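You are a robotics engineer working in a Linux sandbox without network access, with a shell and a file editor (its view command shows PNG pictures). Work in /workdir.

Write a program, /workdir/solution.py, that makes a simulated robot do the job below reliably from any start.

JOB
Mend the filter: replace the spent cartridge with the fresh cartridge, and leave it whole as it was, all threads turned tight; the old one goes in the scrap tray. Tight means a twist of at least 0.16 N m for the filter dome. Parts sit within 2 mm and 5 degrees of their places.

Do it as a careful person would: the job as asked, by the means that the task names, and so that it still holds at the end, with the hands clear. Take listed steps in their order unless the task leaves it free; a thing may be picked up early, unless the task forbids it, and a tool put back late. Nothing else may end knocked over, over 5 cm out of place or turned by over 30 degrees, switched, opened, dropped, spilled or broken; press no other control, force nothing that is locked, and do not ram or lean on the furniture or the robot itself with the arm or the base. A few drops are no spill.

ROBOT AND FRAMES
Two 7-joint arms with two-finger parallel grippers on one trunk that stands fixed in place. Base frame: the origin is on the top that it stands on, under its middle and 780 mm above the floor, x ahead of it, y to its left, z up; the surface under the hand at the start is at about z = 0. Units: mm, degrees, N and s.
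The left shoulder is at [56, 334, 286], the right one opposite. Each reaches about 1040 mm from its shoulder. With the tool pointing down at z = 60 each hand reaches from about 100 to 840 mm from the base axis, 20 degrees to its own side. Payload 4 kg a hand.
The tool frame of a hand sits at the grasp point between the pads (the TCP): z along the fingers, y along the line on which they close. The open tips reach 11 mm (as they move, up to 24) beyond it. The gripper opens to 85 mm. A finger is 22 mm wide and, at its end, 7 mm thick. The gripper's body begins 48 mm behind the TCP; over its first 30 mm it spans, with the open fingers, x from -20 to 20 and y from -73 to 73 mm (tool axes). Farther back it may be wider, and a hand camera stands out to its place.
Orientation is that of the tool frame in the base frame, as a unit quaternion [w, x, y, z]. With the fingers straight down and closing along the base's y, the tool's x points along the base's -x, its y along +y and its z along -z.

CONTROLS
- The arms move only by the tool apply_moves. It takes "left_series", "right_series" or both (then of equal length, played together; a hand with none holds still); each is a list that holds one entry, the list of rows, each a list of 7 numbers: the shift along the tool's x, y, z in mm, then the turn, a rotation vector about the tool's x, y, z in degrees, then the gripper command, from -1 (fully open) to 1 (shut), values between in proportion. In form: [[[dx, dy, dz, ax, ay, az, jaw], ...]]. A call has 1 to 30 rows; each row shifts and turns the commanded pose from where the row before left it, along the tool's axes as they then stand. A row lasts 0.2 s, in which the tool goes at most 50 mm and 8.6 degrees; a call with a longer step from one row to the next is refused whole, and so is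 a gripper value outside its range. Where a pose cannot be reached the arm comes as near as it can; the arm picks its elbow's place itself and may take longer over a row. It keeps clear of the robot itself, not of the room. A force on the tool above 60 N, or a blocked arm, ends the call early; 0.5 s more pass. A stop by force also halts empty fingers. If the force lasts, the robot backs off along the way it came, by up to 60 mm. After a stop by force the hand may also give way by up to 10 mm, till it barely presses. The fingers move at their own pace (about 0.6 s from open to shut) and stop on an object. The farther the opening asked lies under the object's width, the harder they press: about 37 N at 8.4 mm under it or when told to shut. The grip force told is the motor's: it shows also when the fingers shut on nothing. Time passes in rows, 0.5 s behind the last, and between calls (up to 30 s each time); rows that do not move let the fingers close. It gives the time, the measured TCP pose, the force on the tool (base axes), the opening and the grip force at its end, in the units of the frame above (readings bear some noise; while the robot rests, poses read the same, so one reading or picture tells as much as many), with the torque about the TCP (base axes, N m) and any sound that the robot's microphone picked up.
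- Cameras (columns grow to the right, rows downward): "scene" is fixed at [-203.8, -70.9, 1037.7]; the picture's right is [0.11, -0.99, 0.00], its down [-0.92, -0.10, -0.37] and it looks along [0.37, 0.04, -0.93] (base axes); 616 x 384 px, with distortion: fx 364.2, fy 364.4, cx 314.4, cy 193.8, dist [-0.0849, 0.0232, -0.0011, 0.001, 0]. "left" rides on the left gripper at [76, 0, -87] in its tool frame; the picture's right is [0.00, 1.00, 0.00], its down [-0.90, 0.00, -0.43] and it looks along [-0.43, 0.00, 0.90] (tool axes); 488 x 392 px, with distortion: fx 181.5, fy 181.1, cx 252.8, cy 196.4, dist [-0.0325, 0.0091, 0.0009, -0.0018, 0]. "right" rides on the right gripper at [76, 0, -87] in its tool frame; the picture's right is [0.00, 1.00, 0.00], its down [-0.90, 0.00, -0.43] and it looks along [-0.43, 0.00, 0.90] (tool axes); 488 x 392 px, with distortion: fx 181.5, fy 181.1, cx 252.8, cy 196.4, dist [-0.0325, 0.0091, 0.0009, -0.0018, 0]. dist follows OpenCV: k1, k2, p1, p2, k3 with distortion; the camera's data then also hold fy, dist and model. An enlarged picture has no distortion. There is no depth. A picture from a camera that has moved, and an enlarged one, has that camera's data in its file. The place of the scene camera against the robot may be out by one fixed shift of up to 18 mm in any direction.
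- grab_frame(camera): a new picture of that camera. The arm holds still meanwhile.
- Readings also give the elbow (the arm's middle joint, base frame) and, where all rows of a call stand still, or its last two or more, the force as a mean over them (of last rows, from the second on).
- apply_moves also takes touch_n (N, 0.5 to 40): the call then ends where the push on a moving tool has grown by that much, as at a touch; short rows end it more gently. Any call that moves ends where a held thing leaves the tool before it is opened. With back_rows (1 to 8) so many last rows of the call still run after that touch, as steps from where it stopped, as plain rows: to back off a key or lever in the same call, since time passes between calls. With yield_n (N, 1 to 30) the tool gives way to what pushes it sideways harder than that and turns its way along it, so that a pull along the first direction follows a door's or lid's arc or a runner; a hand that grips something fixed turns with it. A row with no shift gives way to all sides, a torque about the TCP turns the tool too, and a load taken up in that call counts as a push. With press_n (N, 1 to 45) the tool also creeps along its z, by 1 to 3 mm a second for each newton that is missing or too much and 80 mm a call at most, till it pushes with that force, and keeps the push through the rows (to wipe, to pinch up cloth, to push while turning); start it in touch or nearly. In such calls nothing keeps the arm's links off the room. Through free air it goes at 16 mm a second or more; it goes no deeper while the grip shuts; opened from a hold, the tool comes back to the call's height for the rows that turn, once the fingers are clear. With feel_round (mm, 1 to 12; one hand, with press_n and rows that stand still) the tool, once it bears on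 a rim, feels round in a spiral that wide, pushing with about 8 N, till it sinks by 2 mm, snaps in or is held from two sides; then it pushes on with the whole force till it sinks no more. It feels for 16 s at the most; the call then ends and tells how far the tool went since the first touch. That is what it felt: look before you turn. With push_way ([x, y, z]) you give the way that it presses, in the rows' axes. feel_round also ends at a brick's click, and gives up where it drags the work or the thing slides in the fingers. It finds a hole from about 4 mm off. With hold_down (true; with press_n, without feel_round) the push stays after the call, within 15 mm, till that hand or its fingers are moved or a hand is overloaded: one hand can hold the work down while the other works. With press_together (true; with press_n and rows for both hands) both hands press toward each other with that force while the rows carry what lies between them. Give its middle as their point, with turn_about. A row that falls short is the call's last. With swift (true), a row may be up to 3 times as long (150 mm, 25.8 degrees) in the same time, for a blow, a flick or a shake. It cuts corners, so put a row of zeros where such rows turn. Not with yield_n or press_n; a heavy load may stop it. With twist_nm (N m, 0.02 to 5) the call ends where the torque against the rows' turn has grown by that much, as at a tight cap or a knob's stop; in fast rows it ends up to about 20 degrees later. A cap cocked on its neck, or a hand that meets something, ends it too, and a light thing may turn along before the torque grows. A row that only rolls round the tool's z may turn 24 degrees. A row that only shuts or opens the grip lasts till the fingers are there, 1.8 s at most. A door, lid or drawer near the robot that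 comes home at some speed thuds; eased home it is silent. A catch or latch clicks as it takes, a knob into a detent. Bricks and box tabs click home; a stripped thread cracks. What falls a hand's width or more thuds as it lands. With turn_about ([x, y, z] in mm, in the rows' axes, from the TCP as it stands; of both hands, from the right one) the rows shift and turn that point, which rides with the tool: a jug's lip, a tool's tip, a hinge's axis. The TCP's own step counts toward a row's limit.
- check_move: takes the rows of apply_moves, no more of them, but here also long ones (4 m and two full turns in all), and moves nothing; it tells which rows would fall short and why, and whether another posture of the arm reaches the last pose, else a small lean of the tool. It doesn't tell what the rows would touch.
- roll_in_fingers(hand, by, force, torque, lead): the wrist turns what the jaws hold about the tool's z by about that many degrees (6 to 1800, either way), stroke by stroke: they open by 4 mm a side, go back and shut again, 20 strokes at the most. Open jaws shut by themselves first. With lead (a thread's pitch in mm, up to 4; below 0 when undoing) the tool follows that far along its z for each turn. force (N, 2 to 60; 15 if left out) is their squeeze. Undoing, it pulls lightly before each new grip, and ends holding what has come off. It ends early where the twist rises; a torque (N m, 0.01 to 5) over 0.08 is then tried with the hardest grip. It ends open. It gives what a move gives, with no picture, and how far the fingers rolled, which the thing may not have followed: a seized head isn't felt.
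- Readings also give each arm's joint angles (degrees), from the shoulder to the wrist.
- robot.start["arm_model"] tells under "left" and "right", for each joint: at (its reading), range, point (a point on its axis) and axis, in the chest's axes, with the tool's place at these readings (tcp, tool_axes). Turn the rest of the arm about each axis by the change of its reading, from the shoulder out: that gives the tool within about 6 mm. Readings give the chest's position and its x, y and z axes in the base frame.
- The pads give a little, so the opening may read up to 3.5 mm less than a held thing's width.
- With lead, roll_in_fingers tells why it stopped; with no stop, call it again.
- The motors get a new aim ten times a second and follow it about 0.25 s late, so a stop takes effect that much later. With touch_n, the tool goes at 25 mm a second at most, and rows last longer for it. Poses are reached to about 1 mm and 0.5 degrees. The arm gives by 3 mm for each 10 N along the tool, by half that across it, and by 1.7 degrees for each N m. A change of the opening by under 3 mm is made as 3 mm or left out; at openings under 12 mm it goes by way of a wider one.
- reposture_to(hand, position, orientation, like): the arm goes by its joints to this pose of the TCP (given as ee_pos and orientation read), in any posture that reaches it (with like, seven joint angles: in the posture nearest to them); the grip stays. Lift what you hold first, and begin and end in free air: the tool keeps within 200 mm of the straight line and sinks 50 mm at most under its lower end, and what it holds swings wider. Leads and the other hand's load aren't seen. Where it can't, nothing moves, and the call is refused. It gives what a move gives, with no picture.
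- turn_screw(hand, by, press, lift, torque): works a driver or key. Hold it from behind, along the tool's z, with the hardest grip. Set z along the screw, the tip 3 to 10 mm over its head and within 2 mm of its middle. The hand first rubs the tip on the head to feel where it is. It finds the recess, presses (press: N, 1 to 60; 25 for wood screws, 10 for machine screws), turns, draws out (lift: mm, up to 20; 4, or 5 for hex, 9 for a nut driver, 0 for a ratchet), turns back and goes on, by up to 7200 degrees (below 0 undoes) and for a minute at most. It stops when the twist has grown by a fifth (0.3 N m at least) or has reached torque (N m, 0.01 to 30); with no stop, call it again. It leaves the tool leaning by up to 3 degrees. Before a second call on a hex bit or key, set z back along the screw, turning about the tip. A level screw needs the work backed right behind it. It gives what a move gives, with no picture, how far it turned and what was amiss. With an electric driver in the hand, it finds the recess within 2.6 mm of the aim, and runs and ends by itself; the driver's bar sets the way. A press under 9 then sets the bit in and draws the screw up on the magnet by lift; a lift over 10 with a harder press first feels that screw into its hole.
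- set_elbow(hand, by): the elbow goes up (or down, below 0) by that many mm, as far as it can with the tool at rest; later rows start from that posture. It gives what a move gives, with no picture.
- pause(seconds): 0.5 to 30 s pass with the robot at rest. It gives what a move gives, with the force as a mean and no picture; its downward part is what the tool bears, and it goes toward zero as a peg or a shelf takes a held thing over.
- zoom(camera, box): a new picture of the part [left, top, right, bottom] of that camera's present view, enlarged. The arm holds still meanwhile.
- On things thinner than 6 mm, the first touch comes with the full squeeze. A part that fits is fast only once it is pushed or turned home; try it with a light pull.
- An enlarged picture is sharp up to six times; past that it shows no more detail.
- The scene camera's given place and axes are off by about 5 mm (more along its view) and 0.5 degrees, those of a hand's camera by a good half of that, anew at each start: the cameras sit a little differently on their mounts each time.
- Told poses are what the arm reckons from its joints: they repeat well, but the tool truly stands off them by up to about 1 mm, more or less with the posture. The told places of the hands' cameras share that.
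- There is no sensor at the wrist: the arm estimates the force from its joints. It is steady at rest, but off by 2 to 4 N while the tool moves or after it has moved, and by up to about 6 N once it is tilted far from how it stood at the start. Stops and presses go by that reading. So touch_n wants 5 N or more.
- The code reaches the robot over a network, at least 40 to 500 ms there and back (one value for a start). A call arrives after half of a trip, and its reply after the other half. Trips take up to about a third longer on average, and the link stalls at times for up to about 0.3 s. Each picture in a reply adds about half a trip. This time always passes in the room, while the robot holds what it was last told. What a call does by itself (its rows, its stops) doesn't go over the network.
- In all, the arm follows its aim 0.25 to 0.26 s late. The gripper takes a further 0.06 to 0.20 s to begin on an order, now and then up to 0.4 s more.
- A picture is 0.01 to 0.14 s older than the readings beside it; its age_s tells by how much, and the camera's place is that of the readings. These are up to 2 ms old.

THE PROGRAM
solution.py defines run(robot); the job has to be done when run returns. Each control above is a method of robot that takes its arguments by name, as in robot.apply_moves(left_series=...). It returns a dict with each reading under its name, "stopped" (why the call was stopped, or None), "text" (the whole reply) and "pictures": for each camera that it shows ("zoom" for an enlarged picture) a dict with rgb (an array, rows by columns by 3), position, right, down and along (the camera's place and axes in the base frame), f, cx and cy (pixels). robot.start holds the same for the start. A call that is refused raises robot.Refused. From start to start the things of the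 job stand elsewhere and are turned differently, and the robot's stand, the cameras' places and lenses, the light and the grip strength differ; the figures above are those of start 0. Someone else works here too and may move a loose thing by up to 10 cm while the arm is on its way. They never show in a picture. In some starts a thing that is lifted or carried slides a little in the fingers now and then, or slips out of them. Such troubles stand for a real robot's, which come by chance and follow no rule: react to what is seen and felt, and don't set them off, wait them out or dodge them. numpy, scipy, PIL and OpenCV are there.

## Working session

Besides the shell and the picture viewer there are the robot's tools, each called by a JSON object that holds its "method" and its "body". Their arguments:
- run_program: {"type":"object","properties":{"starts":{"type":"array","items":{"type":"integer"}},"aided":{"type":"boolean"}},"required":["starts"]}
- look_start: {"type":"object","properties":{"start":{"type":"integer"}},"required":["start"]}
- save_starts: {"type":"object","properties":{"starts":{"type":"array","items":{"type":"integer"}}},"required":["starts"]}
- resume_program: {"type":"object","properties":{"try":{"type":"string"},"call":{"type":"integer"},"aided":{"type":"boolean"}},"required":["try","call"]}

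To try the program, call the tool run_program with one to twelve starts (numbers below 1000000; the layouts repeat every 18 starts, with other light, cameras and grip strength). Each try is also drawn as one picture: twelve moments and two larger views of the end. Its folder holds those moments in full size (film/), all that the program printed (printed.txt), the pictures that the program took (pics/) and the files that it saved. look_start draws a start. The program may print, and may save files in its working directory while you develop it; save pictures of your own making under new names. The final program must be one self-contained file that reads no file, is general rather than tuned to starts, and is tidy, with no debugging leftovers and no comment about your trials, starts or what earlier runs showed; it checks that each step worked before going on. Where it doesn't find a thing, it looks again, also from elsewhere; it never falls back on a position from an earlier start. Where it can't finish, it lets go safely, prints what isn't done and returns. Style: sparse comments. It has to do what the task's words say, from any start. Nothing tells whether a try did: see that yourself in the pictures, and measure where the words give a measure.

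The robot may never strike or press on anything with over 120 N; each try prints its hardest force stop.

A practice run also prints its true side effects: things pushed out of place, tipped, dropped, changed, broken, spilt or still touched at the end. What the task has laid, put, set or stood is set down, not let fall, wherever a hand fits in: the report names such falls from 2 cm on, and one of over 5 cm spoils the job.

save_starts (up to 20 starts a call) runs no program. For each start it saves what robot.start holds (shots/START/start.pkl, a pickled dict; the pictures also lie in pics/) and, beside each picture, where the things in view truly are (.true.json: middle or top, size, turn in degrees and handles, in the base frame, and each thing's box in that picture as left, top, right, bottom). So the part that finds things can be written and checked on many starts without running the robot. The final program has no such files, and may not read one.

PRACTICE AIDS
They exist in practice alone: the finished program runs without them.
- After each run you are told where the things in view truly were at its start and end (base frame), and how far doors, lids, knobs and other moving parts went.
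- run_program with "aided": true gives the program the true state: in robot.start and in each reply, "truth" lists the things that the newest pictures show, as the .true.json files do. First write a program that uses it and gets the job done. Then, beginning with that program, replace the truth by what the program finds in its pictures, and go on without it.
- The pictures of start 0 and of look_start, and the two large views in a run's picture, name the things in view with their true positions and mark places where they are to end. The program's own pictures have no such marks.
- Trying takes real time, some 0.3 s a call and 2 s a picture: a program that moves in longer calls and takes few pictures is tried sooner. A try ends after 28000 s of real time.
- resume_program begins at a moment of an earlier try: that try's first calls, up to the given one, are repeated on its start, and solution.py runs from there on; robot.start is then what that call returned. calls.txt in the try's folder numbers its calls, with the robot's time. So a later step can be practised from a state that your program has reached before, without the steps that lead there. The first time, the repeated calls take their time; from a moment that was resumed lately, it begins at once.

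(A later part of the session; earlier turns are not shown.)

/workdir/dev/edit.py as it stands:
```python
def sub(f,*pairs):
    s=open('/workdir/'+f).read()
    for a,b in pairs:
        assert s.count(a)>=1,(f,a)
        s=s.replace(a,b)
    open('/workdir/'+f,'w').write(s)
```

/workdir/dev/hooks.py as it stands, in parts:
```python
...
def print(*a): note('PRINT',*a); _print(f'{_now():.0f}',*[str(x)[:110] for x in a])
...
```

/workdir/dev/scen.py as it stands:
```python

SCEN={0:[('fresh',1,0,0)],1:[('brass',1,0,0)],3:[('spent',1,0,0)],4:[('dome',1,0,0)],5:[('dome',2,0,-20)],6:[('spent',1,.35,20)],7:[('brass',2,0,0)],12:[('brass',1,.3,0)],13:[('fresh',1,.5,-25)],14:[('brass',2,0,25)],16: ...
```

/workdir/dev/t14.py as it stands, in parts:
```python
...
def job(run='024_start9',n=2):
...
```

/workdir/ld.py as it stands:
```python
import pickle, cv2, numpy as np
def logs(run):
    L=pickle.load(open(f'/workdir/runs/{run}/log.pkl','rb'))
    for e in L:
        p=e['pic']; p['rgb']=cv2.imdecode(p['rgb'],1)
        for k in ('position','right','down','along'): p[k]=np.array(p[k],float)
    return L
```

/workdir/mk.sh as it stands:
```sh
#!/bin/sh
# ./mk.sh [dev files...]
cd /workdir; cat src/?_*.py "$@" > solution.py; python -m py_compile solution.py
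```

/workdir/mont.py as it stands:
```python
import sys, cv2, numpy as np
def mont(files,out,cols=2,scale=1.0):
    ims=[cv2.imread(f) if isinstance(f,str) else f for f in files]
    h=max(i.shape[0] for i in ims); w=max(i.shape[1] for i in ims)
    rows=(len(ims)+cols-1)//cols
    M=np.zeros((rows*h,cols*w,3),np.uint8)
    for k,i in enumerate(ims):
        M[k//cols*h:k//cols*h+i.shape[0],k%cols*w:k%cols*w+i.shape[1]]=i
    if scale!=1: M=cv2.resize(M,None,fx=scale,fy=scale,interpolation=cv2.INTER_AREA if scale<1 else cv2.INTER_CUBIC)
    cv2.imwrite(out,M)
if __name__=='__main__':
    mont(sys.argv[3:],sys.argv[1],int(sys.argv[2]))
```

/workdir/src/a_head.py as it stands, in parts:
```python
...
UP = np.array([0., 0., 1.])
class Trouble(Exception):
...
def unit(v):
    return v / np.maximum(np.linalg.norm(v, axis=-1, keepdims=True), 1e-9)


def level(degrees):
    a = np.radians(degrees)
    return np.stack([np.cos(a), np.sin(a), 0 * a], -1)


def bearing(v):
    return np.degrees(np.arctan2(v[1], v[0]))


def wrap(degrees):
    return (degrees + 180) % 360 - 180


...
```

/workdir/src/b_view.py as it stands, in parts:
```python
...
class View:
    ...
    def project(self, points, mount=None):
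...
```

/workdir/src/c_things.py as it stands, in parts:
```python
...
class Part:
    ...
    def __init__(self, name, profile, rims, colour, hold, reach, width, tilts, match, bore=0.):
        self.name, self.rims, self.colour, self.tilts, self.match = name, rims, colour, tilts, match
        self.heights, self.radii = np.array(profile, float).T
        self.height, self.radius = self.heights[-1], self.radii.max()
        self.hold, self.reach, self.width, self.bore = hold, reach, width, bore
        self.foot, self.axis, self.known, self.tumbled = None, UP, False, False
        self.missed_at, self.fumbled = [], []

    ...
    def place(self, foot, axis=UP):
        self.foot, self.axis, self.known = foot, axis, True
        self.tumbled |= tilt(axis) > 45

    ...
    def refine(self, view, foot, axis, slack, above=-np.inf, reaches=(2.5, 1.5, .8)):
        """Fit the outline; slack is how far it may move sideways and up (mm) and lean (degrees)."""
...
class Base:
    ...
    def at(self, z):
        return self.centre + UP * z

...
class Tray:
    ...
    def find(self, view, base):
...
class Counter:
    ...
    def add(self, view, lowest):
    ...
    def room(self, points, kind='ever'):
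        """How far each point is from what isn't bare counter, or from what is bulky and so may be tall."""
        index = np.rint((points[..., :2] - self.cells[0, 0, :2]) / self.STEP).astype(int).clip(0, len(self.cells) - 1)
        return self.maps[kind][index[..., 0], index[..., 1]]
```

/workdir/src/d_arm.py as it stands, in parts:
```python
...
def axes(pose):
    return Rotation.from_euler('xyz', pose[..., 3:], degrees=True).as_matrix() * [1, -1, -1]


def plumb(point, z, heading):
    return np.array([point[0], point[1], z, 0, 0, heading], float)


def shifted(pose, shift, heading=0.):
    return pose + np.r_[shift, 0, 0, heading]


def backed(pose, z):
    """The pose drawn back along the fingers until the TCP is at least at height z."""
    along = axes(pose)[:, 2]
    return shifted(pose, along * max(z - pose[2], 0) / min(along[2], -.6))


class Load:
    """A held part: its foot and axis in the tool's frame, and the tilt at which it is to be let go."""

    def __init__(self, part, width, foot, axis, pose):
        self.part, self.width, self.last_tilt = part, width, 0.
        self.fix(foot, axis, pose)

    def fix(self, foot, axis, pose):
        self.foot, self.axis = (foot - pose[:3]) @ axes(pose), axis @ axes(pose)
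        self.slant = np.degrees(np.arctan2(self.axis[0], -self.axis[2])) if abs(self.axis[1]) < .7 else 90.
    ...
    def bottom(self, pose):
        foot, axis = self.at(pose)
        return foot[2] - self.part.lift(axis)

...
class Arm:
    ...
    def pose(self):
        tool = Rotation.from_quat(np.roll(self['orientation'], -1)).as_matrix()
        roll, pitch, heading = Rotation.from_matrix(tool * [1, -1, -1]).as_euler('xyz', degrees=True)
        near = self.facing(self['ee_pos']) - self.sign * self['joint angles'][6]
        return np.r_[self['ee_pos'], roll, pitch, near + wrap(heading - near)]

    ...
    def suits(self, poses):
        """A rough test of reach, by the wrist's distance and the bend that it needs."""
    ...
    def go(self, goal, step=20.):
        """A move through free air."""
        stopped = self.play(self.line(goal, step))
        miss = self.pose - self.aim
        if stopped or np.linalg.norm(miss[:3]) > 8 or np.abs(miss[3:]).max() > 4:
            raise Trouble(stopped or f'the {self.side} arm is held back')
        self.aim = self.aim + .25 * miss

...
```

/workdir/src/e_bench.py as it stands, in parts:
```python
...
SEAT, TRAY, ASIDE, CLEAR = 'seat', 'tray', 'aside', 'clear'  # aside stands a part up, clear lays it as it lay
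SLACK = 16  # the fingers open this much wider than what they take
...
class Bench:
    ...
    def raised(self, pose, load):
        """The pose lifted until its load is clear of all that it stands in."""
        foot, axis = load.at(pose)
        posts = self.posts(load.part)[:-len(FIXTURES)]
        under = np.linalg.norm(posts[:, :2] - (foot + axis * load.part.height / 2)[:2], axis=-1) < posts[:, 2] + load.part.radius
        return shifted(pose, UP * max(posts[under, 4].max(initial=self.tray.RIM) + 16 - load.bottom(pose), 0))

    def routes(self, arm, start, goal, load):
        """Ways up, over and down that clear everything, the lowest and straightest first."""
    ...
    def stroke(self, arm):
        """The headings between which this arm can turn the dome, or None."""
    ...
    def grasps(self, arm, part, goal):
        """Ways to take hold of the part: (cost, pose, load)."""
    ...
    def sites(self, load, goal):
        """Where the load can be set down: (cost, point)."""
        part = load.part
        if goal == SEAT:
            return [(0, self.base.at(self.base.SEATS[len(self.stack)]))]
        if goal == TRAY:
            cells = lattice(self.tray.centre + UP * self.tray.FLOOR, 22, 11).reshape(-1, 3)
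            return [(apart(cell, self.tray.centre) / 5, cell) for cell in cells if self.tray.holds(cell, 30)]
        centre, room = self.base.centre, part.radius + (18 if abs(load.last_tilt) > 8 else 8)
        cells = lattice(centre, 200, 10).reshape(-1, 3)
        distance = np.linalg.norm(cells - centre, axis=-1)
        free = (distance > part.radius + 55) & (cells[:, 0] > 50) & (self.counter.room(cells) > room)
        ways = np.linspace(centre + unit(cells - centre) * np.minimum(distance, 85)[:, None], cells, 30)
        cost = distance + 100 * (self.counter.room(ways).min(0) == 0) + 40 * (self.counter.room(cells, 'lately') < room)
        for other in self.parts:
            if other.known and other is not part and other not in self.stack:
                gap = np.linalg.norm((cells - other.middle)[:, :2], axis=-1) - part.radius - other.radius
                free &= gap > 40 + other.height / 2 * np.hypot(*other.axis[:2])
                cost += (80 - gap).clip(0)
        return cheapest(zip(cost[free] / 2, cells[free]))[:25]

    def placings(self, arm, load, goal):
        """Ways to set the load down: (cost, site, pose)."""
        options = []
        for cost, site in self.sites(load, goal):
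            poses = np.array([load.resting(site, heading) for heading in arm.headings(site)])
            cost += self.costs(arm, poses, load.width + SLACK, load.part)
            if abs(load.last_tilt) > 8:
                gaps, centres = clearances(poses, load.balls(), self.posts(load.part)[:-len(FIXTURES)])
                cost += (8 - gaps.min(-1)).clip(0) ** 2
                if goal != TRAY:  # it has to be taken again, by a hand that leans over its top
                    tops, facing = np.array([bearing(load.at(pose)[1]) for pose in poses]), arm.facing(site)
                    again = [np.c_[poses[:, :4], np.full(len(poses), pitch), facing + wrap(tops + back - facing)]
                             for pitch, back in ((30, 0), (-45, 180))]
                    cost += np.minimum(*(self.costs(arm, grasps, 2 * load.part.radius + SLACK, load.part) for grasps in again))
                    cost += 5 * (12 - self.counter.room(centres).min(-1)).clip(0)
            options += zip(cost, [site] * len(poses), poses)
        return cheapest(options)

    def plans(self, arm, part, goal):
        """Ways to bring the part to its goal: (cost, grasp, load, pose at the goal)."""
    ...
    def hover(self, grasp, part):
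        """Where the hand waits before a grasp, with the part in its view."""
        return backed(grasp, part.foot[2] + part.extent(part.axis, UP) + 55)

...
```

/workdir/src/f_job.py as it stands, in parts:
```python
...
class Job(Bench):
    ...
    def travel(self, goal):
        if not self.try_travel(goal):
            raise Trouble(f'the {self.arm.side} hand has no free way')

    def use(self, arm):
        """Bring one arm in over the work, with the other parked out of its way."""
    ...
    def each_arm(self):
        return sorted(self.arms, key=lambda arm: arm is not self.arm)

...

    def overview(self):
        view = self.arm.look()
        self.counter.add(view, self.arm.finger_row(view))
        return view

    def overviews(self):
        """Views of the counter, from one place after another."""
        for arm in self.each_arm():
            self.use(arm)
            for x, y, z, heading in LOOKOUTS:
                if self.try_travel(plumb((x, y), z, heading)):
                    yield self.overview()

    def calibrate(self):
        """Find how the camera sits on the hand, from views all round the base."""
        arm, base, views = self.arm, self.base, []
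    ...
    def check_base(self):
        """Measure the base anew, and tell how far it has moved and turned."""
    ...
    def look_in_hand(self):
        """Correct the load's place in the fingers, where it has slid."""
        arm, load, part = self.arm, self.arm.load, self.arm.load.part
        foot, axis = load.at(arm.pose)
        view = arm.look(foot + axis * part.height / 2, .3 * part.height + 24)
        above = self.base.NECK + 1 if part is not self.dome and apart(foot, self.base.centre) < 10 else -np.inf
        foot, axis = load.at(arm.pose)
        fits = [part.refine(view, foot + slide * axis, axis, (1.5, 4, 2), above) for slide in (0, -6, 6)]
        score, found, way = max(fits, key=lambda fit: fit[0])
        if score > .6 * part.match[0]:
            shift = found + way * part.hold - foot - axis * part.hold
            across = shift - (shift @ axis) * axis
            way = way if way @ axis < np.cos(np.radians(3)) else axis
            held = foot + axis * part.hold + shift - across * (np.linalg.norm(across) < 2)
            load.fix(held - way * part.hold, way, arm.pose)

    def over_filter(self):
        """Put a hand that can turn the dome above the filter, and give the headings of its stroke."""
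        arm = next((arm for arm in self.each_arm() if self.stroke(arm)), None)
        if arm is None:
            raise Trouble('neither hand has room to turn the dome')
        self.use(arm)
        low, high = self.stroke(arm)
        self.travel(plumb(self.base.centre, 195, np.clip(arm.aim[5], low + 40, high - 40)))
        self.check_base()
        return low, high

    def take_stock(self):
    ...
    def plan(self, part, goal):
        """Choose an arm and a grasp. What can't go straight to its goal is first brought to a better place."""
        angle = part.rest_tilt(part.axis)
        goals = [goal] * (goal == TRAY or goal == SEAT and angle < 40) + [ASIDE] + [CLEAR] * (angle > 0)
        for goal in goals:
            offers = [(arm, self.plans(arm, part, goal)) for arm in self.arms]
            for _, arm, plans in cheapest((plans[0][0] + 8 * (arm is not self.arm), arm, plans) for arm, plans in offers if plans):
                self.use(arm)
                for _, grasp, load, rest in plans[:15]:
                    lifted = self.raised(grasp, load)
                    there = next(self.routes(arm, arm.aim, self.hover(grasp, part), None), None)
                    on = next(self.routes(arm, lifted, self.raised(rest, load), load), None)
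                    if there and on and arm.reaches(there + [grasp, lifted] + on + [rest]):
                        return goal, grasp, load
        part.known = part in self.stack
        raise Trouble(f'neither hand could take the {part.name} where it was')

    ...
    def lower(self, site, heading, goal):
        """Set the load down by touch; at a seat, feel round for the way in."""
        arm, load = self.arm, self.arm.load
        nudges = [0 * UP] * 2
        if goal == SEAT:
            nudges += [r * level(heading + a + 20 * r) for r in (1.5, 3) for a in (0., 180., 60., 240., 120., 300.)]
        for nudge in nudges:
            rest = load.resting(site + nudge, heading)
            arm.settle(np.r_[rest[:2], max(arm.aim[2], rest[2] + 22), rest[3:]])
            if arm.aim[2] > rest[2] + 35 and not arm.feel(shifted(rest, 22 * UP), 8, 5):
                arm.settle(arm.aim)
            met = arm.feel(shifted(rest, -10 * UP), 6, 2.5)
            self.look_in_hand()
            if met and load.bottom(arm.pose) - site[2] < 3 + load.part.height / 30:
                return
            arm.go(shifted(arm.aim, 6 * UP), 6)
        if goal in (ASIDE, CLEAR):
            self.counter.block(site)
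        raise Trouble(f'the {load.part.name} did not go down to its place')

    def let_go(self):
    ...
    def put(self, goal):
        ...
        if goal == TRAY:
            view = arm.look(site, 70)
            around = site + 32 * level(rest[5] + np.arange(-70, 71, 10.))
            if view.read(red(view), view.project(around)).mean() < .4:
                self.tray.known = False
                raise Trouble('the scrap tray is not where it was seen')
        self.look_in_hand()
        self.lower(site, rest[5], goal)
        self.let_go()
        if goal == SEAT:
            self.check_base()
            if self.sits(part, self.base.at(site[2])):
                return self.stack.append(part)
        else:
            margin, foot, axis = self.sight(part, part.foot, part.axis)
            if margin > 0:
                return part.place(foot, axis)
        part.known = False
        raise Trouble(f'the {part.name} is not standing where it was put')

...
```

```bash
cd /workdir; sed -n 141,200p runs/028_start13/log.txt | cut -c1-230; grep -n "did not go down" -B14 runs/028_start13/log.txt | cut -c1-220 | head -60
```

```text
  462 PRINT Setback: the fresh cartridge slipped out of the fingers (on purpose)
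  462 > recover
  462   > let_go
  467   > take_stock
  468     - try_travel [117.1, -4.1, 195.0, 0.0, 0.0, 0.3] = True j [98, 12, 22, 115, -5, 52, -73]
  469     - check_base = (0.33, 0.12) 0.94 [116.8, -4.2, 0.0] -89.8 TRUE yaw -90.0
  472     - sight fresh [116.8, -4.2, 22.0] [0.0, 0.0, 1.0] = (-0.28, [122.0, -4.3, 22.0], [0.0, 0.0, 1.0]) TRUE mid [163.0, -130.0, 16.0] tilt 91 foot_z -15.0
  472 > search fresh
  474   - try_travel [130.0, 0.0, 300.0, 0.0, 0.0, 0.0] = True j [97, 4, 21, 103, -2, 72, -74]
  477   - sight fresh [134.7, -2.0, 38.0] [0.0, 0.0, 1.0] = (-0.09, [129.9, -5.0, 18.0], [0.0, 0.0, 1.0]) TRUE mid [163.0, -130.0, 16.0] tilt 91 foot_z -15.0
  479   - sight fresh [250.1, -9.5, -0.0] [0.0, 0.0, 1.0] = (-0.31, [248.0, -10.6, 0.0], [0.0, 0.0, 1.0]) TRUE mid [163.0, -130.0, 16.0] tilt 91 foot_z -15.0
  481   - sight fresh [181.9, -104.0, -0.0] [0.0, 0.0, 1.0] = (-0.26, [201.5, -94.3, 16.0], [-0.74, -0.67, 0.0]) TRUE mid [163.0, -130.0, 16.0] tilt 91 foot_z -15.0
  492   - sight fresh [185.3, -107.0, 16.0] [-0.71, -0.71, 0.0] = (0.33, [185.4, -109.0, 16.0], [-0.74, -0.67, 0.0]) TRUE mid [163.0, -130.0, 16.0] tilt 91 foot_z -15.0
  493   - sight fresh [84.4, -50.4, 16.0] [1.0, 0.0, 0.0] = (-0.10, [87.9, -49.4, 34.0], [1.0, 0.0, 0.0]) TRUE mid [163.0, -130.0, 16.0] tilt 91 foot_z -15.0
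  495   - sight fresh [270.2, -137.9, 34.0] [0.26, 0.97, 0.0] = (-0.16, [288.0, -137.0, 16.0], [-0.08, 1.0, 0.0]) TRUE mid [163.0, -130.0, 16.0] tilt 91 foot_z -15.0
  495 > take fresh seat
  495   > plan fresh seat
  495   < plan = (clear, [153.0, -138.5, 28.0, 0.0, -15.0, -137.7], load(slant 105 foot [-45.4   0.    0.3])) 
  506   - try_travel [164.7, -127.8, 87.0, 0.0, -15.0, -137.7] = True j [69, 34, 2, 106, -27, 36, 92]
  507   - sight fresh [185.4, -109.0, 16.0] [-0.74, -0.67, 0.0] False = (0.24, [184.5, -110.1, 16.0], [-0.74, -0.68, 0.0]) TRUE mid [163.0, -130.0, 16.0] tilt 91 foot_z -15.0
  518   - feel [152.3, -139.8, 28.0, 0.0, -15.0, -137.4] 10 5 = False [152.3, -139.8, 28.1, -0.1, -15.1, -137.7] F [2.1, -0.5, 1.5]
  523 < take = clear 
  523 > put clear
  529   - try_travel [187.7, -186.9, 72.0, 0.0, -15.0, -85.6] [187.7, -186.9, 28.0, 0.0, -15.0, -85.6] [185.9, -162.9, 118.0, 0.0, -15.0, -85.6] = True j [90, 39, 24, 104, -39, 29, 45]
  530   - look_in_hand = None load(slant 105 foot [-47.9   0.1   2.8]) foot [184.4, -142.2, 56.6] TRUE mid [187.0, -174.0, 59.0] tilt 91 foot_z 28.0
  530   > lower [186.8, -174.2, 0.0] -85.57 clear
  534     - feel [187.9, -188.7, 53.1, 0.0, -15.0, -85.6] 8 5 = False [188.3, -189.1, 53.1, 0.4, -14.9, -85.9] F [0.6, -1.5, 0.7]
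  540     - feel [187.9, -188.7, 21.1, 0.0, -15.0, -85.6] 6 2.50 = True [187.9, -187.8, 27.9, -0.2, -15.0, -85.6] F [0.0, -1.3, 1.1]
  542     - look_in_hand = None load(slant 105 foot [-47.9   0.1   2.8]) foot [184.3, -142.4, 12.8] TRUE mid [187.0, -174.0, 16.0] tilt 91 foot_z -15.0
  542   > let_go
  546   - sight fresh [184.2, -142.9, 12.9] [0.07, -1.0, 0.0] = (0.13, [184.3, -145.0, 16.0], [0.09, -1.0, 0.0]) TRUE mid [187.0, -175.0, 16.0] tilt 91 foot_z -15.0
  546 > take fresh seat
  546   > plan fresh seat
  546   < plan = (clear, [188.6, -195.1, 28.0, 0.0, 15.0, -85.1], load(slant 75 foot [-45.4  -0.   24.6])) 
  556   - try_travel [190.0, -210.8, 87.0, 0.0, 15.0, -85.1] = True j [86, 57, 21, 59, -14, 81, 16]
  557   - sight fresh [184.3, -145.0, 16.0] [0.09, -1.0, 0.0] False = (0.18, [184.3, -143.9, 16.0], [0.08, -1.0, 0.0]) TRUE mid [187.0, -175.0, 16.0] tilt 91 foot_z -15.0
  568   - feel [188.4, -193.9, 28.0, 0.0, 15.0, -85.3] 10 5 = False [188.4, -193.5, 27.9, 0.0, 15.0, -85.3] F [0.5, -0.4, -0.1]
  577 < take = clear 
  577 > put clear
  582   - try_travel [188.4, -173.4, 72.0, 0.0, 15.0, -85.0] [188.4, -173.4, 28.0, 0.0, 15.0, -85.0] [190.5, -197.4, 118.0, 0.0, 15.0, -85.0] = True j [87, 53, 21, 70, -14, 73, 18]
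  583   - look_in_hand = None load(slant 75 foot [-46.   -0.   24.8]) foot [183.5, -122.8, 59.5] TRUE mid [186.0, -154.0, 59.0] tilt 91 foot_z 28.0
  583   > lower [186.8, -154.2, 0.0] -85.01 clear
  592     - feel [188.5, -174.0, 50.0, 0.0, 15.0, -85.0] 8 5 = False [188.8, -173.3, 49.0, -0.3, 15.1, -85.3] F [1.0, -1.7, -1.2]
  601     - feel [188.5, -174.0, 18.0, 0.0, 15.0, -85.0] 6 2.50 = True [188.7, -174.1, 28.0, 0.2, 15.1, -85.1] F [1.0, -0.2, 2.4]
  602     - look_in_hand = None load(slant 75 foot [-46.1  -0.   24.8]) foot [184.4, -123.3, 16.1] TRUE mid [187.0, -155.0, 16.0] tilt 91 foot_z -15.0
  602   > let_go
  607   - sight fresh [184.5, -123.2, 16.0] [0.09, -1.0, -0.0] = (0.20, [184.5, -124.3, 16.0], [0.09, -1.0, 0.0]) TRUE mid [188.0, -155.0, 16.0] tilt 91 foot_z -15.0
  607 > take fresh seat
  607   > plan fresh seat
  607   < plan = (clear, [189.0, -174.4, 28.0, 0.0, 15.0, -84.8], load(slant 75 foot [-45.4   0.   24.6])) 
  607   - try_travel [190.4, -190.1, 87.0, 0.0, 15.0, -84.8] = True j [86, 54, 21, 65, -13, 77, 18]
  613   - sight fresh [184.5, -124.3, 16.0] [0.09, -1.0, 0.0] False = (0.20, [184.5, -124.3, 16.0], [0.09, -1.0, 0.0]) TRUE mid [188.0, -155.0, 16.0] tilt 91 foot_z -15.0
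  623   - feel [189.0, -174.3, 28.0, 0.0, 15.0, -84.8] 10 5 = False [189.0, -174.3, 27.4, -0.3, 15.1, -84.8] F [-0.6, -1.0, 0.6]
  628 < take = clear 
  628 > put clear
  632   - try_travel [188.4, -173.4, 72.0, 0.0, 15.0, -85.0] [188.4, -173.4, 28.0, 0.0, 15.0, -85.0] [190.5, -197.4, 118.0, 0.0, 15.0, -85.0] = True j [87, 53, 21, 70, -14, 73, 18]
  633   - look_in_hand = None load(slant 75 foot [-46.6   0.   24.9]) foot [184.0, -122.2, 59.8] TRUE mid [187.0, -154.0, 59.0] tilt 91 foot_z 28.0
  633   > lower [186.8, -154.2, 0.0] -85.01 clear
  639     - feel [188.5, -174.6, 50.0, 0.0, 15.0, -85.0] 8 5 = False [188.5, -174.7, 49.9, -0.1, 14.9, -84.9] F [0.6, -0.8, 1.8]
  644     - feel [188.5, -174.6, 18.0, 0.0, 15.0, -85.0] 6 2.50 = True [189.2, -175.3, 27.8, -0.1, 15.0, -84.9] F [0.6, -1.8, 3.3]
382- 1181   < plan = (clear, [188.6, -174.6, 28.0, 0.0, 15.0, -84.6], load(slant 75 foot [-45.4  -0.   24.6])) 
383- 1181   - try_travel [190.1, -190.3, 87.0, 0.0, 15.0, -84.6] = True j [82, 54, 12, 64, -7, 77, 13]
384- 1187   - sight fresh [183.9, -124.6, 16.0] [0.09, -1.0, 0.0] False = (0.20, [183.9, -124.5, 16.0], [0.09, -1.0, 0.0]) TRUE mid [187.0, -155.0, 16.0] tilt 91 foot_z -15.0
385- 1197   - feel [188.6, -174.5, 28.0, 0.0, 15.0, -84.6] 10 5 = False [188.2, -174.7, 27.6, -0.0, 15.0, -84.5] F [1.7, -0.7, 0.5]
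386- 1206 < take = clear 
387- 1206 > put clear
388- 1211   - try_travel [188.4, -173.4, 72.0, 0.0, 15.0, -85.0] [188.4, -173.4, 28.0, 0.0, 15.0, -85.0] [190.5, -197.4, 118.0, 0.0, 15.0, -85.0] = True j [83, 52, 12, 70, -7, 72, 14]
389- 1212   - look_in_hand = None load(slant 75 foot [-45.4  -0.   24.6]) foot [184.1, -123.8, 60.4] TRUE mid [187.0, -153.0, 39.0] tilt 75 foot_z 8.0
390- 1212   > lower [186.8, -154.2, 0.0] -85.01 clear
391- 1220     - feel [188.4, -173.4, 50.0, 0.0, 15.0, -85.0] 8 5 = False [187.8, -173.4, 49.6, -0.0, 14.6, -85.0] F [0.9, -1.4, 2.1]
392- 1229     - feel [188.4, -173.4, 18.0, 0.0, 15.0, -85.0] 6 2.50 = True [188.8, -172.7, 41.2, 0.0, 15.1, -85.0] F [0.7, 0.2, 1.7]
393- 1230     - look_in_hand = None load(slant 75 foot [-45.4  -0.   24.6]) foot [184.5, -122.9, 29.3] TRUE mid [187.0, -150.0, 16.0] tilt 91 foot_z -15.0
394- 1240     - feel [188.4, -173.4, 18.0, 0.0, 15.0, -85.0] 6 2.50 = True [188.2, -173.8, 41.3, 0.0, 15.1, -85.0] F [1.9, 0.2, 0.8]
395- 1241     - look_in_hand = None load(slant 75 foot [-45.4  -0.   24.6]) foot [183.9, -123.7, 29.4] TRUE mid [186.0, -151.0, 16.0] tilt 91 foot_z -15.0
396: 1242 PRINT Setback: the fresh cartridge did not go down to its place
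397- 1242 > recover
398- 1242   > put aside
399- 1250     - try_travel [44.4, -109.0, 72.0, 0.0, 15.0, -129.9] [44.4, -109.0, 28.0, 0.0, 15.0, -129.9] [29.0, -127.5, 118.0, 0.0, 15.0, -129.9] = True j [99, 42, 3, 93, 6, 57, 28]
400- 1251     - look_in_hand = None load(slant 75 foot [-45.4  -0.   24.6]) foot [76.8, -70.9, 59.4] TRUE mid [60.0, -92.0, 46.0] tilt 91 foot_z 15.0
401- 1251     > lower [56.8, -94.2, 0.0] -129.90 aside
402- 1259       - feel [44.4, -109.0, 50.0, 0.0, 15.0, -129.9] 8 5 = False [44.4, -109.2, 49.2, 0.1, 15.1, -129.9] F [-1.2, 0.2, 0.4]
403- 1262       - feel [44.4, -109.0, 18.0, 0.0, 15.0, -129.9] 6 2.50 = True [44.1, -109.5, 41.4, 0.1, 15.1, -129.8] F [1.0, 0.7, 0.7]
404- 1264       - look_in_hand = None load(slant 75 foot [-45.4  -0.   24.6]) foot [76.5, -71.0, 29.4] TRUE mid [60.0, -92.0, 16.0] tilt 91 foot_z -15.0
405- 1268       - feel [44.4, -109.0, 18.0, 0.0, 15.0, -129.9] 6 2.50 = True [44.1, -109.5, 41.5, 0.1, 15.1, -129.8] F [0.2, 0.9, 1.5]
406- 1270       - look_in_hand = None load(slant 75 foot [-45.4  -0.   24.6]) foot [76.3, -71.0, 29.5] TRUE mid [60.0, -92.0, 16.0] tilt 91 foot_z -15.0
407: 1271 PRINT Setback: the fresh cartridge did not go down to its place
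408- 1271 > recover
409- 1271   > put aside
410- 1279     - try_travel [287.9, 42.1, 72.0, 0.0, 15.0, -169.0] [287.9, 42.1, 28.0, 0.0, 15.0, -169.0] [264.2, 37.5, 118.0, 0.0, 15.0, -169.0] = True j [65, 28, 2, 125, 32, 25, 76]
411- 1280     - look_in_hand = None load(slant 75 foot [-39.3  -5.6  23.1]) foot [332.4, 44.3, 60.3] TRUE mid [311.0, 46.0, 46.0] tilt 91 foot_z 15.0
412- 1280     > lower [306.8, 45.8, 0.0] -168.98 aside
413- 1289       - feel [293.4, 45.2, 50.0, 0.0, 15.1, -169.0] 8 5 = True [294.3, 45.0, 59.3, 0.1, 15.5, -169.0] F [0.5, 0.5, 1.0]
414- 1290       - feel [293.4, 45.2, 18.0, 0.0, 15.1, -169.0] 6 2.50 = True [294.4, 44.8, 59.3, 0.1, 15.5, -169.0] F [0.2, 0.9, 0.3]
415- 1291       - look_in_hand = None load(slant 75 foot [-39.   -5.6  23. ]) foot [338.4, 47.6, 47.5] TRUE mid [318.0, 49.0, 34.0] tilt 91 foot_z 3.0
416- 1296       - feel [293.8, 45.2, 50.0, 0.0, 15.1, -169.0] 8 5 = True [293.9, 45.1, 59.4, 0.1, 15.5, -169.0] F [0.2, 0.2, -1.0]
417- 1297       - feel [293.8, 45.2, 18.0, 0.0, 15.1, -169.0] 6 2.50 = True [293.9, 45.0, 59.4, 0.1, 15.5, -169.0] F [0.8, 0.8, -0.4]
418- 1298       - look_in_hand = None load(slant 75 foot [-38.9  -5.6  23. ]) foot [337.7, 47.8, 47.6] TRUE mid [317.0, 49.0, 34.0] tilt 91 foot_z 3.0
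419: 1300 PRINT Setback: the fresh cartridge did not go down to its place
420- 1300 > recover
421- 1300   > put aside
422- 1310     - try_travel [214.0, -201.8, 72.0, 0.0, 15.1, -182.4] [214.0, -201.8, 28.0, 0.0, 15.1, -182.4] [189.7, -200.8, 118.0, 0.0, 15.1, -182.4] = True j [77, 46, -8, 86, 28, 49, 81]
423- 1311     - look_in_hand = None load(slant 75 foot [-38.9  -5.6  23. ]) foot [257.2, -209.0, 59.6] TRUE mid [238.0, -203.0, 46.0] tilt 91 foot_z 15.0
424- 1311     > lower [226.8, -204.2, 0.0] -182.40 aside
425- 1316       - feel [214.0, -201.8, 50.0, 0.0, 15.1, -182.4] 8 5 = False [213.7, -201.8, 49.9, -0.1, 15.1, -182.6] F [0.9, 0.1, 0.2]
426- 1319       - feel [214.0, -201.8, 18.0, 0.0, 15.1, -182.4] 6 2.50 = True [213.8, -202.0, 41.3, -0.2, 15.1, -182.6] F [1.0, 1.1, 1.2]
427- 1320       - look_in_hand = None load(slant 75 foot [-38.9  -5.6  23. ]) foot [257.2, -209.5, 29.2] TRUE mid [238.0, -203.0, 16.0] tilt 91 foot_z -15.0
428- 1325       - feel [214.0, -201.8, 18.0, 0.0, 15.1, -182.4] 6 2.50 = True [214.3, -201.6, 41.1, -0.2, 15.1, -182.6] F [0.5, 0.7, 0.1]
429- 1326       - look_in_hand = None load(slant 75 foot [-38.9  -5.6  23. ]) foot [257.6, -209.1, 29.0] TRUE mid [238.0, -203.0, 16.0] tilt 91 foot_z -15.0
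430: 1328 PRINT Setback: the fresh cartridge did not go down to its place
431- 1328 > recover
432- 1328   > put aside
433- 1332     - try_travel [165.0, -148.8, 72.0, 0.0, 15.1, -196.1] [165.0, -148.8, 28.0, 0.0, 15.1, -196.1] [141.6, -142.1, 118.0, 0.0, 15.1, -196.1] = True j [79, 39, -11, 102, 34, 39, 81]
434- 1333     - look_in_hand = None load(slant 75 foot [-38.9  -5.6  23. ]) foot [204.8, -166.3, 60.1] TRUE mid [188.0, -156.0, 46.0] tilt 91 foot_z 15.0
435- 1333     > lower [176.8, -154.2, 0.0] -196.11 aside
436- 1337       - feel [165.0, -148.8, 50.0, 0.0, 15.1, -196.1] 8 5 = False [165.7, -148.8, 49.5, 0.1, 15.2, -196.1] F [1.4, 0.0, 1.1]
437- 1346       - feel [165.0, -148.8, 18.0, 0.0, 15.1, -196.1] 6 2.50 = True [165.1, -149.1, 41.2, -0.3, 14.9, -196.1] F [1.8, 0.2, 0.8]
438- 1347       - look_in_hand = None load(slant 75 foot [-38.9  -5.6  23. ]) foot [205.4, -166.6, 29.0] TRUE mid [188.0, -156.0, 16.0] tilt 91 foot_z -15.0
439- 1352       - feel [165.0, -148.8, 18.0, 0.0, 15.1, -196.1] 6 2.50 = True [165.8, -148.6, 41.3, 0.2, 15.1, -196.0] F [1.6, -0.8, 0.5]
440- 1353       - look_in_hand = None load(slant 75 foot [-38.9  -5.6  23. ]) foot [206.1, -166.1, 29.3] TRUE mid [189.0, -156.0, 16.0] tilt 91 foot_z -15.0
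441: 1354 PRINT Setback: the fresh cartridge did not go down to its place
```

```bash
cd /workdir/dev; cat common.py | head -40; cat > t26.py <<'E'
import sys; sys.argv=['x','fresh','90']
from t24 import *
j=job('028_start13',6); j.fresh.known=False
j.spent.place(np.array([83,183,4.])); j.stack=[]; j.dome.place(np.array([177,95,0.])); j.screen.place(np.array([197,-25,0.]))
j.fresh.place(np.array([184.5,-124.3,16]),unit(np.array([.09,-1,0])))
for arm in j.arms:
    print(arm.side)
    for c,g,load in j.grasps(arm,j.fresh,ASIDE):
        p=j.placings(arm,load,ASIDE)
        print(round(c),g.round(),round(load.slant),round(load.last_pitch),len(p),p and (round(p[0][0]),p[0][2].round()))
    for c,g,load,rest in j.plans(arm,j.fresh,ASIDE):
        print('  there',next(j.routes(arm,plumb((117,-5),290,0),j.hover(g,j.fresh),None),None) is not None,'on',next(j.routes(arm,j.raised(g,load),j.raised(rest,load),load),None) is not None)
m=(j.counter.ever*255).astype(np.uint8)[::-1,::-1]
cv2.imwrite('/workdir/m1.png',cv2.resize(m[80:330,60:340],None,fx=3,fy=3,interpolation=0))
E
python t26.py; grep -n "lower\|place" ../runs/028_start13/log.txt | head -8 | cut -c1-200
```

```text
import sys, glob, pickle, cv2, numpy as np
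sys.path.insert(0,'/workdir')
from ld import logs
from mont import mont
def source(*names):
    return ''.join(open(f).read() for f in sorted(glob.glob('/workdir/src/?_*.py')) if not names or f.split('/')[-1][0] in names)
RUNS=[r.split('/')[-2] for r in sorted(glob.glob('/workdir/runs/01[456]_*/log.pkl'))]
def draw(v,pts,s=2,col=(0,255,0),im=None):
    if im is None: im=cv2.resize(v.rgb[:,:,::-1].astype(np.uint8),None,fx=s,fy=s,interpolation=cv2.INTER_CUBIC)
    for u in (v.project(np.array(pts))+.5)*s-.5:
        cv2.circle(im,(int(u[0]*16),int(u[1]*16)),14,col,-1,cv2.LINE_AA,4)
    return im
np.set_printoptions(linewidth=200,suppress=True)
def V(e,m,g): return g['View'](e['pic'],e['pose'][:3],np.array(m,float))
right
left
236 [ 189. -178.   28.    0.   30.  -85.] 60 -60 91 (214, array([ 137., -111.,   54.,    0.,  -60.,   32.]))
239 [ 189. -178.   28.    0.  -30.   95.] -60 60 0 []
  there True on True
64:  253   > lower [167.6, 95.2, 0.0] 35.42 aside
82:  300   > lower [197.6, -74.4, 0.0] -58.61 aside
100:  350   > lower [85.5, 182.0, 4.0] 36.73 tray
166:  530   > lower [186.8, -174.2, 0.0] -85.57 clear
182:  583   > lower [186.8, -154.2, 0.0] -85.01 clear
198:  633   > lower [186.8, -154.2, 0.0] -85.01 clear
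214:  681   > lower [186.8, -154.2, 0.0] -85.01 clear
230:  729   > lower [186.8, -154.2, 0.0] -85.01 clear
```

```bash
cd /workdir/dev; sed -i 's/\[177,95,0.\]/[167.6,95.2,0.]/; s/\[197,-25,0.\]/[197.6,-74.4,0.]/' t26.py; python t26.py; sed -i 's/028_start13.,6/028_start13'"'"',3/' t26.py; python t26.py
```

```text
right
left
236 [ 189. -178.   28.    0.   30.  -85.] 60 -60 22 (235, array([ 46., 101.,  54.,   0., -60., -30.]))
239 [ 189. -178.   28.    0.  -30.   95.] -60 60 0 []
  there True on True
right
left
236 [ 189. -178.   28.    0.   30.  -85.] 60 -60 22 (235, array([ 46., 101.,  54.,   0., -60., -30.]))
239 [ 189. -178.   28.    0.  -30.   95.] -60 60 0 []
  there True on True
```

View /workdir/m1.png

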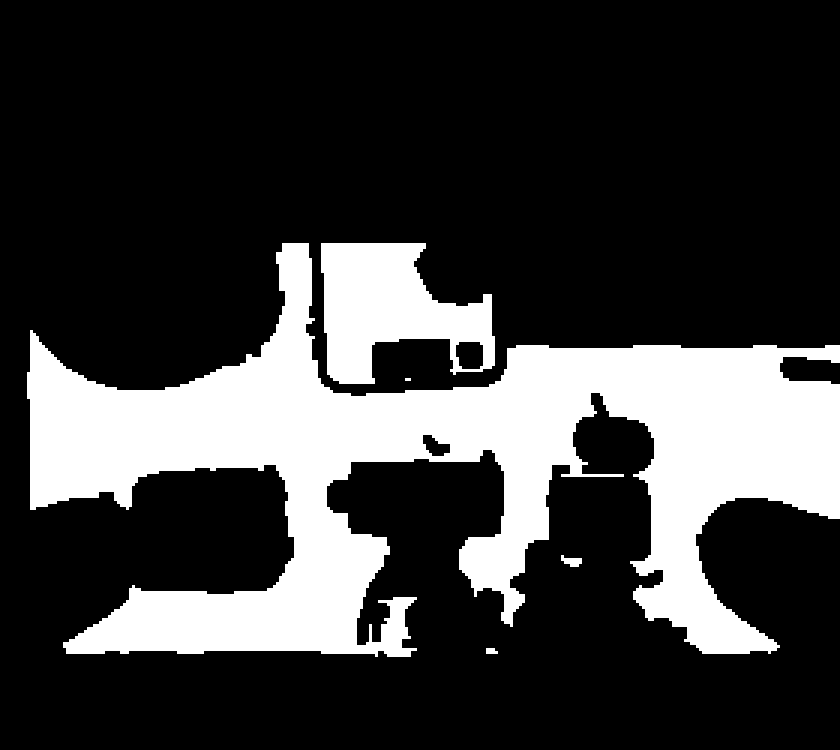

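```bash
cd /workdir/dev; cat > t27.py <<'E'
import sys; sys.argv=['x','fresh','90']
from t24 import *
j=Job(R); j.base.centre=np.array([116.8,-4.2,0]); j.base.yaw=-90; j.base.known=True; j.threaded=False
for e in logs('028_start13'):
    if e['tag'].endswith('overview') and e['time']<607:
        v=V(e,e['mount'],G); j.counter.add(v,v.project(v.tcp+25*axes(e['pose'])[:,2])[1]-5)
        if not j.tray.known: j.tray.find(v,j.base)
j.spent.place(np.array([83,183,4.])); j.stack=[]; j.dome.place(np.array([167.6,95.2,0.])); j.screen.place(np.array([197.6,-74.4,0.]))
j.fresh.place(np.array([184.5,-124.3,16]),unit(np.array([.09,-1,0])))
for arm in j.arms:
    print(arm.side)
    for c,g,load in j.grasps(arm,j.fresh,ASIDE):
        p=j.placings(arm,load,ASIDE)
        print(round(c),g.round(),round(load.slant),round(load.last_pitch),len(p),p and (round(p[0][0]),p[0][2].round()), len(j.sites(load,ASIDE)))
    for c,g,load,rest in j.plans(arm,j.fresh,ASIDE):
        print('  there',next(j.routes(arm,plumb((117,-5),290,0),j.hover(g,j.fresh),None),None) is not None,'on',next(j.routes(arm,j.raised(g,load),j.raised(rest,load),load),None) is not None)
m=(j.counter.ever*255).astype(np.uint8)[::-1,::-1]
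cv2.imwrite('/workdir/m1.png',cv2.resize(m[80:330,60:340],None,fx=3,fy=3,interpolation=0))
E
python t27.py
```

```text
right
left
132 [ 189. -178.   28.    0.  -30.   95.] -60 60 0 [] 25
137 [ 189. -178.   28.    0.   30.  -85.] 60 -60 85 (201, array([ 47., -92.,  54.,   0., -60.,  40.])) 25
  there True on True
```

```bash
cd /workdir/dev; cat >> t27.py <<'E'
arm=j.arms[1]; arm.aim=np.array([190.5,-190.4,87,0,15,-85.])
for c,g,load,rest in j.plans(arm,j.fresh,ASIDE):
    lifted=j.raised(g,load)
    there=next(j.routes(arm,arm.aim,j.hover(g,j.fresh),None),None); on=next(j.routes(arm,lifted,j.raised(rest,load),load),None)
    print(np.round(there) if there else None); print(np.round(on))
E
python t27.py | tail -9; sed -n '/^ *[0-9]*[ .:].*check_move/p' ../runs/028_start13/calls.txt | sed -n 20,40p | cut -c1-260
```

```text
right
left
132 [ 189. -178.   28.    0.  -30.   95.] -60 60 0 [] 25
137 [ 189. -178.   28.    0.   30.  -85.] 60 -60 85 (201, array([ 47., -92.,  54.,   0., -60.,  40.])) 25
  there True on True
None
[[ 189. -178.   98.    0.   30.  -85.]
 [  47.  -92.   98.    0.  -60.   40.]
 [  47.  -92.   98.    0.  -60.   40.]]
284 365.1 s check_move
291 382.9 s check_move
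296 389.3 s check_move
300 392.3 s check_move
304 396.9 s check_move
308 401.6 s check_move
312 406.1 s check_move
313 406.2 s check_move
321 417.0 s check_move
328 423.3 s check_move
337 432.3 s check_move
338 432.4 s check_move
366 467.1 s check_move
373 472.1 s check_move
390 498.9 s check_move
391 499.0 s check_move
411 526.4 s check_move
429 551.4 s check_move
430 551.7 s check_move
456 580.7 s check_move
482 611.9 s check_move
```

```bash
cd /workdir/dev; cat edit.py; cat > ed1.py <<'E'
from edit import sub
sub('src/c_things.py',
("self.missed_at, self.fumbled = [], []","self.missed_at, self.laid_at, self.fumbled = [], [], []"))
sub('src/d_arm.py',
('''    """A held part: its foot and axis in the tool's frame, and the tilt at which it is to be let go."""''',
 '''    """A held part: its foot and axis in the tool's frame, and the tilt at which it is to be let go."""'''),
("self.part, self.width, self.last_tilt = part, width, 0.","self.part, self.width, self.last_tilt, self.stuck_at = part, width, 0., np.inf"))
sub('src/e_bench.py',
('''        for other in self.parts:
            if other.known and other is not part and other not in self.stack:''',
'''        for place in part.laid_at if goal == CLEAR else ():
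            free &= np.linalg.norm(cells - place, axis=-1) > 35
        for other in self.parts:
            if other.known and other is not part and other not in self.stack:'''),
('''                if goal != TRAY:  # it has to be taken again, by a hand that leans over its top
                    tops, facing = np.array([bearing(load.at(pose)[1]) for pose in poses]), arm.facing(site)
                    again = [np.c_[poses[:, :4], np.full(len(poses), pitch), facing + wrap(tops + back - facing)]
                             for pitch, back in ((30, 0), (-45, 180))]
                    cost += np.minimum(*(self.costs(arm, grasps, 2 * load.part.radius + SLACK, load.part) for grasps in again))
                    cost += 5 * (12 - self.counter.room(centres).min(-1)).clip(0)
''',
'''                if goal != TRAY:
                    cost += self.retaking(arm, load, poses) + 5 * (12 - self.counter.room(centres).min(-1)).clip(0)
'''),
('''    def placings(self, arm, load, goal):''',
'''    def retaking(self, arm, load, poses):
        """The cost of taking a part again, with a hand that leans over its top, once it is laid down at each pose."""
        tops, facing, costs = np.array([bearing(load.at(pose)[1]) for pose in poses]), arm.facing(poses[0, :3]), []
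        for pitch, back in ((30, 0), (-45, 180)):
            grasps = np.c_[poses[:, :4], np.full(len(poses), pitch), facing + wrap(tops + back - facing)]
            grasps[:, :3] -= 10 * level(grasps[:, 5]) * -np.sign(pitch)
            hovers = np.array([backed(grasp, grasp[2] + 60) for grasp in grasps])
            costs.append(np.where(arm.suits(hovers), self.costs(arm, grasps, 2 * load.part.radius + SLACK, load.part), np.inf))
        return np.minimum(*costs)

    def placings(self, arm, load, goal):'''))
sub('src/e_bench.py',("            grasps[:, :3] -= 10 * level(grasps[:, 5]) * -np.sign(pitch)\n",""))
sub('src/f_job.py',
("fits = [part.refine(view, foot + slide * axis, axis, (1.5, 4, 2), above) for slide in (0, -6, 6)]",
 "fits = [part.refine(view, foot + slide * UP, axis, (1.5, 4, 2), above) for slide in (0, -6, 6, -12)]"),
('''            across = shift - (shift @ axis) * axis
''','''            across = shift * [1, 1, 0]
'''),
("[CLEAR] * (angle > 0)","[CLEAR] * (angle > 0 and len(part.laid_at) < 4)"),
('''            if met and load.bottom(arm.pose) - site[2] < 3 + load.part.height / 30:
                return
            arm.go(shifted(arm.aim, 6 * UP), 6)
''','''            height = load.bottom(arm.pose) - site[2]
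            # being stopped at the same height in two places means that the load hangs lower than it seems
            if met and (height < 3 + load.part.height / 30 or goal != SEAT and abs(height - load.stuck_at) < 1.5):
                return
            arm.go(shifted(arm.aim, 6 * UP), 6)
        load.stuck_at = height
'''),
('''        self.let_go()
        if goal == SEAT:
            self.check_base()
''','''        self.let_go()
        part.laid_at += [site] * (goal == CLEAR)
        if goal == SEAT:
            self.check_base()
'''),
('''        arm = next((arm for arm in self.each_arm() if self.stroke(arm)), None)
        if arm is None:
            raise Trouble('neither hand has room to turn the dome')
        self.use(arm)
        low, high = self.stroke(arm)
        self.travel(plumb(self.base.centre, 195, np.clip(arm.aim[5], low + 40, high - 40)))
        self.check_base()
        return low, high
''','''        for arm in self.each_arm():
            if stroke := self.stroke(arm):
                self.use(arm)
                self.travel(plumb(self.base.centre, 195, np.clip(arm.aim[5], stroke[0] + 40, stroke[1] - 40)))
                self.check_base()
                return stroke
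        raise Trouble('neither hand has room to turn the dome')
'''))
E
python ed1.py; cd ..; ./mk.sh; python --version; cd dev; N=40 timeout 550 python t24.py fresh 90
```

```text
def sub(f,*pairs):
    s=open('/workdir/'+f).read()
    for a,b in pairs:
        assert s.count(a)>=1,(f,a)
        s=s.replace(a,b)
    open('/workdir/'+f,'w').write(s)
Python 3.13.15
fresh 90 11 of 11
```

```bash
cd /workdir; cp dev/scen.py dev/scen_old.py; echo "
SCEN={13:[('fresh',1,.5,-25)]}" > dev/scen.py; ./mk.sh dev/hooks.py dev/scen.py dev/drop.py
```

```text
(no output)
```

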